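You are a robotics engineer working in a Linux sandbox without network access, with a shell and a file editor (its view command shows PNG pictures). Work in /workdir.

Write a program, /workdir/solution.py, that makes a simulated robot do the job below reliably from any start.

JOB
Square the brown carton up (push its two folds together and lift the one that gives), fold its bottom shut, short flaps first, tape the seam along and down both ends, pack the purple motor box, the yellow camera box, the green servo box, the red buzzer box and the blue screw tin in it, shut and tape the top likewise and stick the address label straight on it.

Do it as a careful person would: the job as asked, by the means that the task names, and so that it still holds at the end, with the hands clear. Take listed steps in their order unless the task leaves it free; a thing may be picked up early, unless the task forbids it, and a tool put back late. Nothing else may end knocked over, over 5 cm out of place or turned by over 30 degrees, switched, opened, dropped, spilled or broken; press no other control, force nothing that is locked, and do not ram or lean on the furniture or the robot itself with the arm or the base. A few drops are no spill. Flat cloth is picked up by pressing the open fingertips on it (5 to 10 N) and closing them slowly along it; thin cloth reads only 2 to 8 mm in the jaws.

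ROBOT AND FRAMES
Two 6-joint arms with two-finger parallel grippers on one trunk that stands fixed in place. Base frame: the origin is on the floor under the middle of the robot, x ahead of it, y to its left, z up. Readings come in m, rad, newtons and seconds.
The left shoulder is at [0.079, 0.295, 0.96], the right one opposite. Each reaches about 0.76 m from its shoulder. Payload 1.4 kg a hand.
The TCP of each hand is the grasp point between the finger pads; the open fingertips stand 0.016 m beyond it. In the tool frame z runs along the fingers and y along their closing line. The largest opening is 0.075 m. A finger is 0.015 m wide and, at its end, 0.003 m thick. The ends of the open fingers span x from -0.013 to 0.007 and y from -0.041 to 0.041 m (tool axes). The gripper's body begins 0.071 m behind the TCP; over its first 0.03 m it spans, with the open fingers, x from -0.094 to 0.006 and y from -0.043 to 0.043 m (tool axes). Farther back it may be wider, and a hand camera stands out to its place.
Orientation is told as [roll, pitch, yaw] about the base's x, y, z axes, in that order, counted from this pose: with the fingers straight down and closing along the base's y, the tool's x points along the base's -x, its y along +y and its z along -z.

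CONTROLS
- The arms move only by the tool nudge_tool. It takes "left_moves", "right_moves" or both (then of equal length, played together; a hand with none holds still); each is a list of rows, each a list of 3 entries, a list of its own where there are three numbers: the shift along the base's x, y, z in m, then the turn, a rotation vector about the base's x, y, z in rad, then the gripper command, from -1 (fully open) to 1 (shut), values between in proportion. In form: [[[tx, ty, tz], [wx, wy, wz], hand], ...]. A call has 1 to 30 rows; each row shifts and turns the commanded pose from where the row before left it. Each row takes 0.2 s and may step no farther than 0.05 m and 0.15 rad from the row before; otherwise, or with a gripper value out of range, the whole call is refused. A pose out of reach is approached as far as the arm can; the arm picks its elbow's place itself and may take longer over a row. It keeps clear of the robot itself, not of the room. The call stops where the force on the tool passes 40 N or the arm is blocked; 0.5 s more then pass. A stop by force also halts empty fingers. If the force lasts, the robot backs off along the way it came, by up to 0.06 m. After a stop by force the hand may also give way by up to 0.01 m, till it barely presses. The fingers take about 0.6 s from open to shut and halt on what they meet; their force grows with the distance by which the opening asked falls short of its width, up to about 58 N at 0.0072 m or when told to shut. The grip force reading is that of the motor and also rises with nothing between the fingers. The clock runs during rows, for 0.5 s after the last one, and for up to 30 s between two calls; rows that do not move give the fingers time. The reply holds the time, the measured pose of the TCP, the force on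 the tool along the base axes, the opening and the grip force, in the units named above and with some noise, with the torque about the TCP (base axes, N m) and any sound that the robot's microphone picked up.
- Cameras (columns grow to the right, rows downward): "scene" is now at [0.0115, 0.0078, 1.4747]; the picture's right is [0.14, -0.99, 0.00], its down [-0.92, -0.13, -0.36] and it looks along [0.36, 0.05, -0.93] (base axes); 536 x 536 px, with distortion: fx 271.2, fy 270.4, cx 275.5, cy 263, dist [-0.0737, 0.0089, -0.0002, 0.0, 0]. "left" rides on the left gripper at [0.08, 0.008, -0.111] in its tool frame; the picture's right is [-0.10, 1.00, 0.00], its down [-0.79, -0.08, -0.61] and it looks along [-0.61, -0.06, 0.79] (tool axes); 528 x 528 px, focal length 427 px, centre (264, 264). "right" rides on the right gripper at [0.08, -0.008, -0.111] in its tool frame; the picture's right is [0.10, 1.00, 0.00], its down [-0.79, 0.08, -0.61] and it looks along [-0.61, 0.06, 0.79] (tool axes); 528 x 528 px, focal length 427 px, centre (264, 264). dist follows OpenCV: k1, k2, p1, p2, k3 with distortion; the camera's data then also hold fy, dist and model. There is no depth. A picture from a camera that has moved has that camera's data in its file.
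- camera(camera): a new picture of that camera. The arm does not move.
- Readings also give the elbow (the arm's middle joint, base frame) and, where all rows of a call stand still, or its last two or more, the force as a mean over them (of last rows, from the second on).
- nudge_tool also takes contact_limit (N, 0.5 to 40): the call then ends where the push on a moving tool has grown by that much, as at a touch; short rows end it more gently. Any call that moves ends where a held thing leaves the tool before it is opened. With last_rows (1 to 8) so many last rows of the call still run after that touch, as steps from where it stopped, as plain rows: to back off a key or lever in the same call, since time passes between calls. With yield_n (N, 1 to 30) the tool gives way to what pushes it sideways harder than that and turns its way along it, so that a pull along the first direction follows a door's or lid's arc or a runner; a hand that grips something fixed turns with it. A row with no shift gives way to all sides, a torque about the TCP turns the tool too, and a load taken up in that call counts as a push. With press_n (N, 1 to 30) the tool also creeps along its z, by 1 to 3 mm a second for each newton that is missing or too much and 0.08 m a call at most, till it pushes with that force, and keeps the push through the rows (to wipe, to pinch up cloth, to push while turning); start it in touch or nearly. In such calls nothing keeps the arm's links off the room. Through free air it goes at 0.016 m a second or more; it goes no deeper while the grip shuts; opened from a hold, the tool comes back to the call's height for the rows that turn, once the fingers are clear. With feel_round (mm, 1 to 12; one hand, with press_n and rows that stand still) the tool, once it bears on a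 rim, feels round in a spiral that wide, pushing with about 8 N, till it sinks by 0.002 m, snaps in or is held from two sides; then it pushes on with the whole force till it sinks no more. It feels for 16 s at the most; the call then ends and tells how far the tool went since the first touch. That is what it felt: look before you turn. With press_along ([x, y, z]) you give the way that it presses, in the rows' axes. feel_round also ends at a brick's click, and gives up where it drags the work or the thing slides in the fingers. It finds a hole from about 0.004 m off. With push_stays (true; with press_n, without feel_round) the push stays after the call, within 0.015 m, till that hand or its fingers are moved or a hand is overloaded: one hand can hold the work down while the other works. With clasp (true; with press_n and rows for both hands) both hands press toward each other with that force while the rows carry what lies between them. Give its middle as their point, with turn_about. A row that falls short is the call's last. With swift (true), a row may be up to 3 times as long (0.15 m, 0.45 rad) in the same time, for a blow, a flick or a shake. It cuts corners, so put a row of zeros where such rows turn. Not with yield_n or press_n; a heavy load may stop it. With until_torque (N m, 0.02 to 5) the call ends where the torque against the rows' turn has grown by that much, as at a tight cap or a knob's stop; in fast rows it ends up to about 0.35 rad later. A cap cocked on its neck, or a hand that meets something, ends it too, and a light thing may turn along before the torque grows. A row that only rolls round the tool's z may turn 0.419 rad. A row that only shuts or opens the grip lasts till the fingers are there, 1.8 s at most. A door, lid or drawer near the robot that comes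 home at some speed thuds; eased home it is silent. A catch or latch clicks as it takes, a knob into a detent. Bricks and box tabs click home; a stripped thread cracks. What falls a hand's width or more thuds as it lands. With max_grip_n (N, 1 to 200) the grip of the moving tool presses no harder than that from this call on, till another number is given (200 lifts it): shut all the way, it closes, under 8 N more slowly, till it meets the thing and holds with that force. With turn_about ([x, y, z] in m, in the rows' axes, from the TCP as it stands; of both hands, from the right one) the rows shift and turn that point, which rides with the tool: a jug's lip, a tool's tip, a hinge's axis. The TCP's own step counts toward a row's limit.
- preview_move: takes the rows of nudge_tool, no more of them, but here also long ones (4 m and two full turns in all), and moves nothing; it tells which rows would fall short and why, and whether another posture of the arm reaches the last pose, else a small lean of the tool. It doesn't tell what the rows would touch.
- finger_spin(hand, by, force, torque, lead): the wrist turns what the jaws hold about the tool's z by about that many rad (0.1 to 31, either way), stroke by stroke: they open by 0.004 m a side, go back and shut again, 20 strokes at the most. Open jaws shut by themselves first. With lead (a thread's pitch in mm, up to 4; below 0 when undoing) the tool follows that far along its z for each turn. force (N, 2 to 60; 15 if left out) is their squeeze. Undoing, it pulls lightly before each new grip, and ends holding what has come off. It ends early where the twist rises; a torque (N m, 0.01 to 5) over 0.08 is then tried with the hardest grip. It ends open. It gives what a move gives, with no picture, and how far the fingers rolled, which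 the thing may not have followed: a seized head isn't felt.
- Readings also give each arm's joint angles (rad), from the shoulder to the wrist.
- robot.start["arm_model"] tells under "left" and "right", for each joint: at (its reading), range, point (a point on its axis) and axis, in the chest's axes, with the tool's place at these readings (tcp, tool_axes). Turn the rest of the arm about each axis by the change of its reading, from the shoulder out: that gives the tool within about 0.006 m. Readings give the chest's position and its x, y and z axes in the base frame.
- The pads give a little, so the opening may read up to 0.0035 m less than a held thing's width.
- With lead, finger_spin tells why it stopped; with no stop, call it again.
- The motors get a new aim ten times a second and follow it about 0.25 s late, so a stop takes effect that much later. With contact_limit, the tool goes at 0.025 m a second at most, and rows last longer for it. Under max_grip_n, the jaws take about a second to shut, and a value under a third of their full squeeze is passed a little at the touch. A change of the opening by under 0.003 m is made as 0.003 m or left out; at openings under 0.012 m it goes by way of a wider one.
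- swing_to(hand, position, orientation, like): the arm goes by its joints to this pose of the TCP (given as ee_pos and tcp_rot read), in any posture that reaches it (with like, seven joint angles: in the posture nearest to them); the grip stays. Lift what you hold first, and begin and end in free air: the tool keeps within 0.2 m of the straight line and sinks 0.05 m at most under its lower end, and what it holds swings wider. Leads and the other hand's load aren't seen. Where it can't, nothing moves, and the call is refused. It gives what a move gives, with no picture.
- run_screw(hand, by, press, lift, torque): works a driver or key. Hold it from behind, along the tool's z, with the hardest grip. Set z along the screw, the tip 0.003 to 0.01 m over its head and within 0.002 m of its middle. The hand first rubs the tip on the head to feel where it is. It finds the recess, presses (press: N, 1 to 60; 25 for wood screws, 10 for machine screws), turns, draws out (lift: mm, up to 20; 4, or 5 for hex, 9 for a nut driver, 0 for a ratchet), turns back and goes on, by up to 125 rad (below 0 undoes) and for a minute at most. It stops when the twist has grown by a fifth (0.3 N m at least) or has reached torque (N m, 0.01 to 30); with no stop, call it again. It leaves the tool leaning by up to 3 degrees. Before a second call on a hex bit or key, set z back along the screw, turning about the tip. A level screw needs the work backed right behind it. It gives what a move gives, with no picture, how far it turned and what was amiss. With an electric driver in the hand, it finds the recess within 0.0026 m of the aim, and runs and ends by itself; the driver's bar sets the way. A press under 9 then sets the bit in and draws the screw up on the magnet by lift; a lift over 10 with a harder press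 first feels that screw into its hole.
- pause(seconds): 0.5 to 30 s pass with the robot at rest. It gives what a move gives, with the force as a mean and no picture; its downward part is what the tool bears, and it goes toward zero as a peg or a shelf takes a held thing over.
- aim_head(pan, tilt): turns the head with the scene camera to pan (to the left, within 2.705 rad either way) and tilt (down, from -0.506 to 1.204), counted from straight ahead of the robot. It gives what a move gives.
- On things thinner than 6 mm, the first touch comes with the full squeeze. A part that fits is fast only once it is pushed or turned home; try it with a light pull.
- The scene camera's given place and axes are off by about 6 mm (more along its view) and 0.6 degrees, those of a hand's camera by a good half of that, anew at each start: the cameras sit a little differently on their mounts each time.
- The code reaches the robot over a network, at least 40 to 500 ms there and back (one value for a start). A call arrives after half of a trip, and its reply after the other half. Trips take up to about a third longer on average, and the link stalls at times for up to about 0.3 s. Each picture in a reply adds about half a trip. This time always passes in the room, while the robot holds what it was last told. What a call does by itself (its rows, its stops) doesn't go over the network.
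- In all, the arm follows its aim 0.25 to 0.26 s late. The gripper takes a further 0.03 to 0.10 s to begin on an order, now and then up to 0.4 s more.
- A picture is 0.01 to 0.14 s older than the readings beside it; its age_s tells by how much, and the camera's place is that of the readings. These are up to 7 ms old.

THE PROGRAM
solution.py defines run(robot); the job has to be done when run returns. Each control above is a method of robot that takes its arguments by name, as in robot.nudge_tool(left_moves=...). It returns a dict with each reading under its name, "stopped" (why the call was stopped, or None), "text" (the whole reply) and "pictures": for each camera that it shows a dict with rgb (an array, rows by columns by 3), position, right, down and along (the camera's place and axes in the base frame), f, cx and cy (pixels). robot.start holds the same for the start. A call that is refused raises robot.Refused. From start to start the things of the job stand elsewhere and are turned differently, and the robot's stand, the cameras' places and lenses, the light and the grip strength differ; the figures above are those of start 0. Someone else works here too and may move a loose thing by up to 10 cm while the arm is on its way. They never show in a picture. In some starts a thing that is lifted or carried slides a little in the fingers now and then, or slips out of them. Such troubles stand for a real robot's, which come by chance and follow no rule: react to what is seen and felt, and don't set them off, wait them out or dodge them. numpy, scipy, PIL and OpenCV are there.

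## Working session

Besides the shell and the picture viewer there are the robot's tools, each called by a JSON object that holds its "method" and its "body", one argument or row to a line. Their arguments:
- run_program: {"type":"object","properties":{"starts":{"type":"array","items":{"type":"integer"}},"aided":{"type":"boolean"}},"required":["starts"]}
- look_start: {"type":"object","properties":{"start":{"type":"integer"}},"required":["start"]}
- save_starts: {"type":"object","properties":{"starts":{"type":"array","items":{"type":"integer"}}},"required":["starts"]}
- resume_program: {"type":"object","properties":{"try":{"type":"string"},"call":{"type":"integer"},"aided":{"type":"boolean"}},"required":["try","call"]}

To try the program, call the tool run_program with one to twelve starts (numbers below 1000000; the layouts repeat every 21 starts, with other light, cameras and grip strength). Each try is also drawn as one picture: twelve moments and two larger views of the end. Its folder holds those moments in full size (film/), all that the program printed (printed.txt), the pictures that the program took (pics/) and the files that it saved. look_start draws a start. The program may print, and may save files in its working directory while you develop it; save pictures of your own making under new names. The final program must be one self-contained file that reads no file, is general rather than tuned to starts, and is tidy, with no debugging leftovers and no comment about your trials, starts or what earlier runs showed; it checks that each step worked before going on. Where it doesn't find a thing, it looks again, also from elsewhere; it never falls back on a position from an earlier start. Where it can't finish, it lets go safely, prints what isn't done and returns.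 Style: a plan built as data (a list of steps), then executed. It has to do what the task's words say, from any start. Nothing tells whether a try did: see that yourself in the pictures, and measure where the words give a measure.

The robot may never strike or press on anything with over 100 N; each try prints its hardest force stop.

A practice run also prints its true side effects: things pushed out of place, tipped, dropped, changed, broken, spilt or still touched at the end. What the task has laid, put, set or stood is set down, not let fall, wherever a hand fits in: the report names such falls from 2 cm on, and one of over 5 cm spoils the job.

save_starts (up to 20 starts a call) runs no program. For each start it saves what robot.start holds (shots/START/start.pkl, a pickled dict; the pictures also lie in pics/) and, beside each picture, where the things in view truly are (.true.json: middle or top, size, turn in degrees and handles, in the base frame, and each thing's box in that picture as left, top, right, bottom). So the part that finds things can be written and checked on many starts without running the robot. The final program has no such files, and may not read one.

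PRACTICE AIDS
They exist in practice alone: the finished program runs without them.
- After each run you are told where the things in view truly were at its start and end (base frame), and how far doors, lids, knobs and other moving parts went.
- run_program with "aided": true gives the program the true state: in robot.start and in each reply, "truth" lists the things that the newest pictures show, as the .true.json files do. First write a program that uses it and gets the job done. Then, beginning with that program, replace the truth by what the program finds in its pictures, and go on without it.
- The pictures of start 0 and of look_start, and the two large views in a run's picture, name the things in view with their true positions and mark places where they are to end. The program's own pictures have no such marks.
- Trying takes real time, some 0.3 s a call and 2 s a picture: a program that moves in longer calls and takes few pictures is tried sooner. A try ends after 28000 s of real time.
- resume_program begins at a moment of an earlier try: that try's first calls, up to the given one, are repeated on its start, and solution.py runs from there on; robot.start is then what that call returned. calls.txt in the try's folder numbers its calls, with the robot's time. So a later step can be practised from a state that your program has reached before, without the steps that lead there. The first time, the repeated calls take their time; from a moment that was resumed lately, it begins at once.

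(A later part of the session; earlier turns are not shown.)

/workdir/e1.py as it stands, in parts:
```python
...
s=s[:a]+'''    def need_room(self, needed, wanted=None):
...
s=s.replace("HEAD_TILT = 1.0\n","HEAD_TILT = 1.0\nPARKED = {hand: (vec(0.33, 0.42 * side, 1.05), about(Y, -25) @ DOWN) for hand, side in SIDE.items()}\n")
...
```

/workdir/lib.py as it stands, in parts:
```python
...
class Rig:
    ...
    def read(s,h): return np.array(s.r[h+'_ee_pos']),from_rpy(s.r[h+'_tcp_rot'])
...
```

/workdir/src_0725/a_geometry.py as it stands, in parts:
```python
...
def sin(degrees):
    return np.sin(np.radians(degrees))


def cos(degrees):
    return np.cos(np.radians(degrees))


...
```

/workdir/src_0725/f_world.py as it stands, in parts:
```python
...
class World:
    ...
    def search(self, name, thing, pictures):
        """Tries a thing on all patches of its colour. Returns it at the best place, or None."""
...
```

View /workdir/v/a.png

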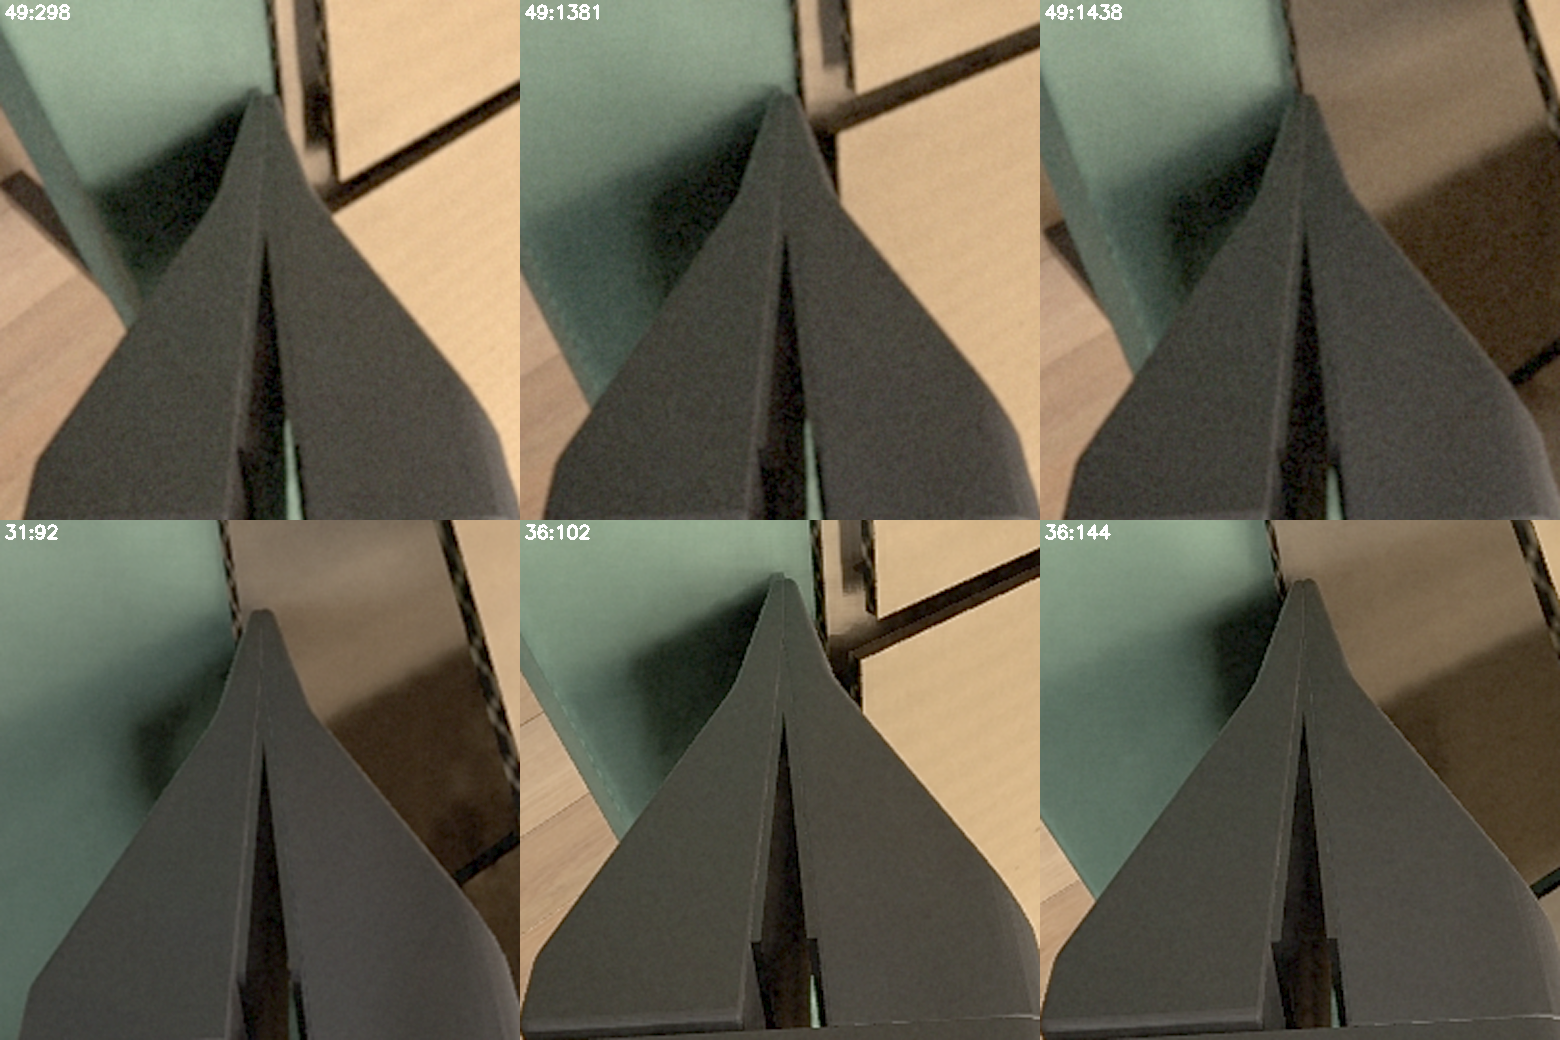

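```bash
cd /workdir && cat > t66.py <<'E'
import sys,re,numpy as np
for d in sys.argv[1:]:
    print(d); S=[(int(m[1]),float(m[2]),float(m[3]),float(m[4]),m[5]) for m in re.finditer(r'see (\d+) mine ([\d.]+),([-\d.]+),(-?\d+) sk(\d+)',open(f'runs/{d}/printed.txt').read())]
    L=[l for l in open('runs/'+d+'/log.txt')]; n=0
    def T(l):
        c=int(l.split()[0]); s=[s for s in S if s[0]<c][-1]; m=re.search(r'lF\[(.*?)\] o\S+ (\S+)',l); p=np.array(m[2].split(','),float); F=np.array(m[1].split(),float); a=np.radians(s[3]); near=np.array([-np.sin(a),np.cos(a)])
        return f"{(p[:2]-np.array(s[1:3])*1000)@near:5.1f}/{p[2]:4.1f}"+f"({-F[:2]@-near:.0f},{F[2]:.0f})"
    for i,l in enumerate(L):
        if 'press_down:1594' in l:
            n+=1
            if n>int(sys.argv[0] and 22): break
            print(l.split()[0],' '.join(T(x) for x in L[i-4:i+1] if 'lF' in x and 'rF' not in x),'PROBE' if ':1605' in l else '')
E
python t66.py 100_start49 100_start31 100_start36 100_start38; sed -n 60,110p src/c_rig.py; sed -n 135,170p src/c_rig.py
```

```text
100_start49
52 109.2/16.5(3,2) 106.3/12.6(3,3) 100.5/ 8.8(3,7) 102.4/ 8.0(-3,3) PROBE
60 124.2/ 9.0(2,3) 119.4/10.4(3,2) 119.1/ 7.7(3,3) 114.0/ 1.2(3,3) 114.9/-0.7(4,10) 
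68 122.9/11.6(2,1) 122.4/ 8.5(3,2) 116.2/ 9.7(3,2) 116.8/-0.2(2,3) 118.5/-3.1(2,8) 
76 122.7/11.8(3,3) 121.8/ 9.3(2,2) 118.1/ 8.0(3,3) 114.0/ 0.8(3,4) 118.5/-2.9(1,5) 
94 109.1/17.0(3,4) 107.4/12.8(4,2)  99.4/ 8.3(5,7) 101.3/ 7.8(-2,2) PROBE
102 123.8/ 8.7(2,2) 121.6/ 8.3(3,2) 116.8/10.1(3,3) 115.2/-1.5(4,2) 116.6/-3.6(4,12) 
110 123.8/11.0(3,2) 121.3/ 9.4(3,2) 117.5/ 8.9(3,1) 115.7/-1.0(2,2) 117.2/-3.9(4,13) 
118 125.3/ 9.7(2,0) 120.2/10.1(3,2) 118.5/ 8.4(4,2) 114.1/ 0.2(2,3) 117.9/-3.5(4,10) 
168 107.6/17.0(2,2) 108.9/10.3(4,2)  98.8/ 8.4(5,7) 102.4/ 7.2(-4,3) PROBE
176 123.3/ 8.4(3,4) 121.0/ 8.3(3,2) 116.9/ 9.1(2,3) 115.9/-1.7(4,4) 117.0/-4.3(12,21) 
184 124.6/11.0(3,3) 121.9/ 8.4(3,3) 117.5/ 8.2(3,2) 113.3/-0.2(4,4) 116.1/-3.6(2,12) 
192 125.0/10.1(1,1) 121.2/ 8.9(2,2) 117.8/ 8.0(3,2) 114.1/-0.6(2,2) 117.2/-3.8(5,14) 
210 105.9/16.5(2,2) 107.6/11.3(4,4)  98.3/ 8.3(4,8) 101.8/ 7.1(-4,3) PROBE
218 122.2/ 8.9(3,2) 121.5/ 7.9(3,2) 116.2/ 9.0(4,1) 114.7/-1.3(3,3) 115.9/-4.1(9,17) 
226 123.9/ 9.3(4,2) 121.6/ 8.2(2,3) 116.9/ 8.9(3,2) 115.0/-1.7(4,6) 116.1/-4.3(9,20) 
234 125.4/ 9.9(4,2) 119.6/ 8.7(3,2) 116.8/ 8.1(3,2) 114.7/-0.7(3,3) 116.9/-4.0(8,17) 
267 107.0/15.1(1,2) 106.1/13.0(2,2)  98.6/ 8.4(2,8) 101.0/ 7.6(-3,3) PROBE
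275 123.7/10.0(0,-4) 120.8/10.5(3,3) 117.9/ 9.1(2,3) 114.1/-0.4(2,3) 113.0/-3.0(6,16) 
283 125.2/ 9.8(2,0) 119.8/10.2(2,2) 119.2/ 8.4(3,3) 113.7/-0.2(2,3) 114.3/-3.5(5,16) 
291 123.4/10.3(1,-2) 121.7/10.4(3,2) 118.2/ 8.3(4,3) 113.6/ 0.0(2,3) 115.0/-3.3(5,14) 
309 108.7/14.3(3,2) 108.1/11.6(3,2)  96.6/ 9.1(4,8) 101.5/ 7.9(-4,4) PROBE
317 125.0/10.5(3,3) 124.2/ 8.1(3,3) 116.5/ 9.8(2,1) 115.6/-0.4(2,4) 117.6/-3.2(11,23) 
100_start31
61 107.5/19.6(3,3) 106.9/12.9(2,2) 104.1/10.8(4,8) 104.8/10.5(1,5) PROBE
69 127.6/10.2(3,1) 122.4/12.0(2,1) 119.7/10.8(2,3) 113.4/ 4.2(4,4) 114.7/ 2.4(3,7) 
77 127.9/10.6(2,-1) 123.4/11.8(2,0) 119.2/12.4(2,2) 114.0/ 5.4(3,2) 115.4/ 2.7(2,6) 
85 128.2/10.4(0,-3) 122.6/13.1(2,1) 120.0/12.6(2,2) 113.7/ 4.5(3,2) 114.8/ 2.5(1,8) 
163 127.1/11.8(1,2) 119.4/10.9(2,3) 113.9/10.9(2,3) 106.6/ 3.9(3,5) 108.6/ 2.5(-2,4) 
100_start36
71 107.8/17.7(1,3) 105.1/13.5(2,2) 103.7/ 8.2(1,7) 107.4/ 7.6(-3,2) PROBE
79 125.9/ 9.3(2,3) 122.0/ 7.8(2,3) 116.4/ 9.5(2,3) 108.4/ 6.6(6,10) 121.5/-2.9(1,1) 
87 126.4/ 8.7(1,-1) 121.7/10.2(2,1) 118.3/ 9.3(2,3) 112.6/ 1.4(3,3) 117.2/-3.0(-3,-1) 
95 126.5/ 9.9(2,0) 122.7/ 8.6(3,3) 117.8/ 9.0(3,2) 113.2/ 1.9(1,2) 117.9/-3.2(-3,2) 
113 108.4/18.4(2,1) 106.8/12.9(3,3) 103.4/ 7.8(3,9) 105.2/ 7.5(-4,2) PROBE
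121 126.2/ 8.0(2,2) 120.4/10.1(2,2) 116.9/ 8.6(2,3) 114.1/ 0.6(4,4) 115.3/-0.3(0,5) 
129 127.5/ 9.0(2,2) 121.9/ 7.5(3,3) 117.0/ 9.3(3,1) 115.1/ 0.5(3,5) 116.4/-0.9(0,8) 
137 124.7/10.1(2,2) 122.8/ 8.0(2,2) 115.9/10.3(3,2) 116.3/ 0.8(2,5) 117.1/-0.3(0,3) 
224 123.5/11.9(2,2) 117.1/10.7(2,2) 111.0/10.3(2,2) 106.0/ 2.2(3,4) 107.2/ 1.3(-1,4) 
100_start38
70 110.2/20.2(2,2) 109.0/13.7(3,2) 106.6/ 9.3(4,8) 107.9/ 8.6(1,6) PROBE
78 128.6/ 7.5(-1,-3) 123.9/ 8.9(0,-3) 120.3/11.1(1,-1) 115.9/ 3.7(1,2) 118.8/ 1.1(2,4) 
86 129.9/ 9.2(1,-2) 123.3/11.6(1,0) 120.4/10.8(2,2) 115.2/ 2.5(3,3) 116.5/ 0.8(1,5) 
94 129.9/ 9.0(0,-2) 123.5/11.2(1,1) 121.1/10.2(2,3) 115.3/ 3.0(3,3) 116.6/ 0.9(0,1) 
154 123.7/11.0(3,2) 115.7/12.1(2,2) 111.0/11.2(2,2) 103.5/ 1.8(3,5) 104.2/ 0.9(-2,4) 

    def picture(self, name):
        """A camera's picture; it is taken anew once the robot has moved."""
        if name not in self.fresh:
            self.fresh[name] = self.call('camera', camera=name)['pictures'][name]
        joints = None if name == 'scene' else self.read_joints(name)
        picture = self.placed(Picture(name, self.fresh[name], joints, self.gains.get(name, 1.0)))
        self.gains[name] = picture.balance()
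        for hand, arm in self.arms.items():
            arm.hide_in(picture, self.joints(hand), self.opening(hand))
        return picture

    def placed(self, picture, noise=0.0):
        """Gives a picture the true place of its camera."""
        (p, R), mount = picture.reading, self.head_mount
        if picture.name != 'scene':
            arm = self.arms[picture.name]
            (p, R), mount = arm.true_pose((p, R), picture.joints, noise), arm.mount
        picture.p, picture.R = p + R @ mount[:3], R @ spin(mount[3:])
        return picture

    def track(self, ways, step, turn):
        """Cuts the hands' lists of waypoints into equally many short steps."""
        now = {hand: self.aim[hand] + (self.width[hand],) for hand in ways}
        track = {hand: [] for hand in ways}
        for i in range(max(map(len, ways.values()))):
            legs = {}
            for hand, way in ways.items():
                goal, (p, R, width) = way[min(i, len(way) - 1)], now[hand]
                require(np.isfinite(goal[0]).all(), 'a pose is out of reach')
                legs[hand] = goal[0] - p, unspin(goal[1] @ R.T), goal[2] if len(goal) > 2 else width
            count = int(max(max(norm(d) / step, norm(w) / turn) for d, w, _ in legs.values()) - 1e-6) + 1
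            for hand, (d, w, width) in legs.items():
                for _ in range(count):
                    now[hand] = now[hand][0] + d / count, spin(w / count) @ now[hand][1], width
                    track[hand].append(now[hand])
        return track

    def move(self, ways, step=0.035, turn=0.12, hold=0, **options):
        """Moves one or both hands along straight lines through waypoints. Returns why it stopped short, if it did."""
        track = self.track({hand: way if isinstance(way, list) else [way] for hand, way in ways.items()}, step, turn)
        rows, orders = {hand: [] for hand in ways}, {hand: [] for hand in ways}
        for hand, arm in ((hand, self.arms[hand]) for hand in ways):
            track[hand] += track[hand][-1:] * hold
            last, order = self.aim[hand], self.order[hand]
            for goal in track[hand]:
                new = order
                if norm(goal[0] - last[0]) + np.abs(goal[1] - last[1]).max() > 1e-7:
                    q = arm.joints(*goal[:2])
                    new = arm.reading_for(goal, q if np.isfinite(q).all() else self.joints(hand))
                rows[hand].append([(new[0] - order[0]).tolist(), unspin(new[1] @ order[1].T).round(9).tolist(),
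    def jaws(self, hand, width, **options):
        self.move({hand: self.aim[hand] + (width,)}, hold=3, **options)
        return self.opening(hand)


class Servo:
    """Moves hands in short calls and learns from each by how much the soft joints leave them behind."""

    def __init__(self, rig, limit=0.025):
        self.rig, self.limit = rig, limit
        self.lead = {hand: np.zeros(3) for hand in SIDE}
        self.miss = {hand: np.zeros(3) for hand in SIDE}

    def go(self, goals, step=0.008, **options):
        stopped = self.rig.move({hand: shifted(goal, self.lead[hand]) for hand, goal in goals.items()}, step, **options)
        require(not stopped or 'left the tool' in stopped, f'a move was {stopped}')
        for hand, goal in goals.items():
            self.miss[hand] = self.rig.pose(hand)[0] - goal[0]
            self.lead[hand] = np.clip(self.lead[hand] - 0.8 * self.miss[hand] * (not stopped), -self.limit, self.limit)

    def follow(self, hand, way, step=0.015):
        for pose in way:
            self.go({hand: pose}, step)

    def press(self, ways, forces, spot=TIP, step=0.01, **options):
        """Moves along waypoints while the world pushes a spot of each hand with a force, which sets the depth."""
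        self.rig.go({hand: [self.rig.arms[hand].pressing(shifted(pose, self.lead[hand]), forces[hand], spot)
                            for pose in way] for hand, way in ways.items()}, step=step, **options)
        for hand, way in ways.items():
            miss, normal = self.rig.pose(hand)[0] - way[-1][0], unit(forces[hand])
            self.miss[hand] = miss - normal * (miss @ normal)
            self.lead[hand] = np.clip(self.lead[hand] - 0.6 * self.miss[hand], -self.limit, self.limit)

    def worst(self):
        return max(norm(miss) for miss in self.miss.values())
```

```bash
cd /workdir && sed -n 363,375p runs/100_start36/log.txt | cut -c1-200; sed -n 314,333p runs/100_start36/log.txt | cut -c1-140; sed -n 1,12p runs/100_start31/log.txt | cut -c1-220; sed -n 110,134p src/c_rig.py;  python pv.py 100_start36 3 520 363:200,150,330 365 374:200,150,330
```

```text
363 0 scene g:2910/see_carton:1446   
364 647 22 take_gun:2382/travel:1317 rF[-5  3  1] o49.6 507.5,-391.4,79.9  
365 0 right take_gun:2383/confirm:1411   
366 0 scene take_gun:2383/confirm:1411   
367 649 2 take_gun:2384/follow:549 rF[ 0 -1  2] o49.6 507.7,-391.2,46.7  
368 650 2 take_gun:2384/follow:549 rF[0 0 1] o49.6 508.5,-391.2,10.7  
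369 651 1 take_gun:2384/follow:549 rF[ 0 -1  3] o49.6 509.9,-391.3,10.0  
370 652 4 tape_seam:2623/take_gun:2385 rF[ 1 -2  2] o21.8 509.4,-390.9,8.8  
371 654 7 tape_seam:2623/take_gun:2392 rF[ 2 -1 -3] o0.0 508.1,-392.0,107.5 stopped in row 7 (right hand): the held thing left the tool; 
372 656 4 let_go_safely:2785 rF[ 1  0 -3] o0.0 511.5,-391.3,144.8  
373 661 22 park:1339/travel:1317 rF[ 2 -1  0] o0.0 342.5,-418.1,297.7  
374 0 scene lay_gun_crosswise:2444/look:1391   
314 0 scene g:2910/see_carton:1446   
315 570 9 take_gun:2382/travel:1317 rF[1 0 3] o49.8 482.0,-331.8,86.4  
316 0 right take_gun:2383/confirm:1411   
317 0 scene take_gun:2383/confirm:1411   
318 572 2 take_gun:2384/follow:549 rF[0 0 2] o49.8 478.9,-333.6,51.3  
319 572 2 take_gun:2384/follow:549 rF[-2  1  2] o49.8 483.8,-334.1,13.2  
320 573 1 take_gun:2384/follow:549 rF[-4  1  2] o49.8 486.1,-333.3,11.2  
321 575 4 lay_gun_crosswise:2448/take_gun:2385 rF[-6  1  3] o21.8 487.4,-333.1,11.3  
322 577 7 lay_gun_crosswise:2448/take_gun:2392 rF[ 1  0 -7] o21.8 474.6,-333.5,105.8  
323 0 right take_gun:2393/measure_grip:2349   
324 0 scene take_gun:2393/measure_grip:2349   
325 580 10 lay_gun:2400/travel:1317 rF[-8  2 -4] o21.8 512.1,-390.1,102.3  
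326 0 right lay_gun:2403/measure_grip:2349   
327 0 scene lay_gun:2403/measure_grip:2349   
328 582 6 lay_gun_crosswise:2449/lay_gun:2406 rF[-8  1 -4] o21.8 506.2,-390.2,51.7  
329 584 4 lay_gun_crosswise:2449/lay_gun:2406 rF[-2  0 -2] o21.8 510.9,-386.1,26.3  
330 585 3 lay_gun_crosswise:2449/lay_gun:2406 rF[-2 -1  2] o21.8 513.8,-383.9,11.5  
331 586 4 lay_gun_crosswise:2449/lay_gun:2408 rF[-3  0  2] o49.8 514.3,-381.3,11.6  
332 588 4 lay_gun_crosswise:2449/lay_gun:2410 rF[ 1  0 -2] o49.8 516.7,-384.3,89.4  
333 590 10 park:1339/travel:1317 rF[ 3 -2  2] o49.8 345.3,-418.7,299.7  
1 1 aim_head get_ready:1498   
2 4 11 park:1337/travel_both:1328 lF[4 0 3] o75.0 336.2,420.3,296.4 rF[ 2 -2  2] o75.0 336.6,-421.0,295.7  
3 0 scene get_ready:1500/other_views:1372   
4 12 17 get_ready:1507/travel:1317 lF[-1  0  1] o75.0 400.4,168.5,217.9  
5 0 left get_ready:1508   
6 15 13 get_ready:1507/travel:1317 lF[ 2 -1  1] o75.0 277.3,300.4,229.0  
7 0 left get_ready:1508   
8 19 30 get_ready:1507/travel:1317 lF[-1 -1  1] o75.0 243.2,291.3,187.5  {'left hand out of reach, approached as far as the arm can': "row 16 (row 16: the arm would meet the robot's body; short by 0.003 m and 0.105 rad)"
9 21 4 let_go_safely:2785 lF[-2  0 -2] o75.0 248.3,290.0,228.5  
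10 23 7 park:1339/travel:1317 lF[-3 -2 -4] o75.0 342.6,420.5,296.3  
11 24 aim_head get_ready:1498   
12 0 scene get_ready:1500/other_views:1372   
                rows[hand].append([(new[0] - order[0]).tolist(), unspin(new[1] @ order[1].T).round(9).tolist(),
                                   float(np.clip(1 - 2 * goal[2] / OPEN, -1, 1))])
                orders[hand].append(new)
                last, order = goal, new
        count = len(next(iter(rows.values())))
        for first in range(0, count, 30):
            end = min(first + 30, count)
            reply = self.call('nudge_tool', **{hand + '_moves': rows[hand][first:end] for hand in ways}, **options)
            short = any('out of reach' in key for key in reply)
            for hand in ways:
                self.aim[hand], self.width[hand] = track[hand][end - 1][:2], track[hand][end - 1][2]
                self.order[hand] = orders[hand][end - 1]
            if reply['stopped'] or short:
                for hand in SIDE if reply['stopped'] else ways:
                    self.take_over(hand)
                return reply['stopped'] or 'cut short, out of reach'
        return None

    def go(self, ways, **options):
        stopped = self.move(ways, **options)
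        require(not stopped, f'a move was {stopped}')

    def nudge(self, hand, shift, **options):
        return self.move({hand: shifted(self.aim[hand], shift)}, **options)
```

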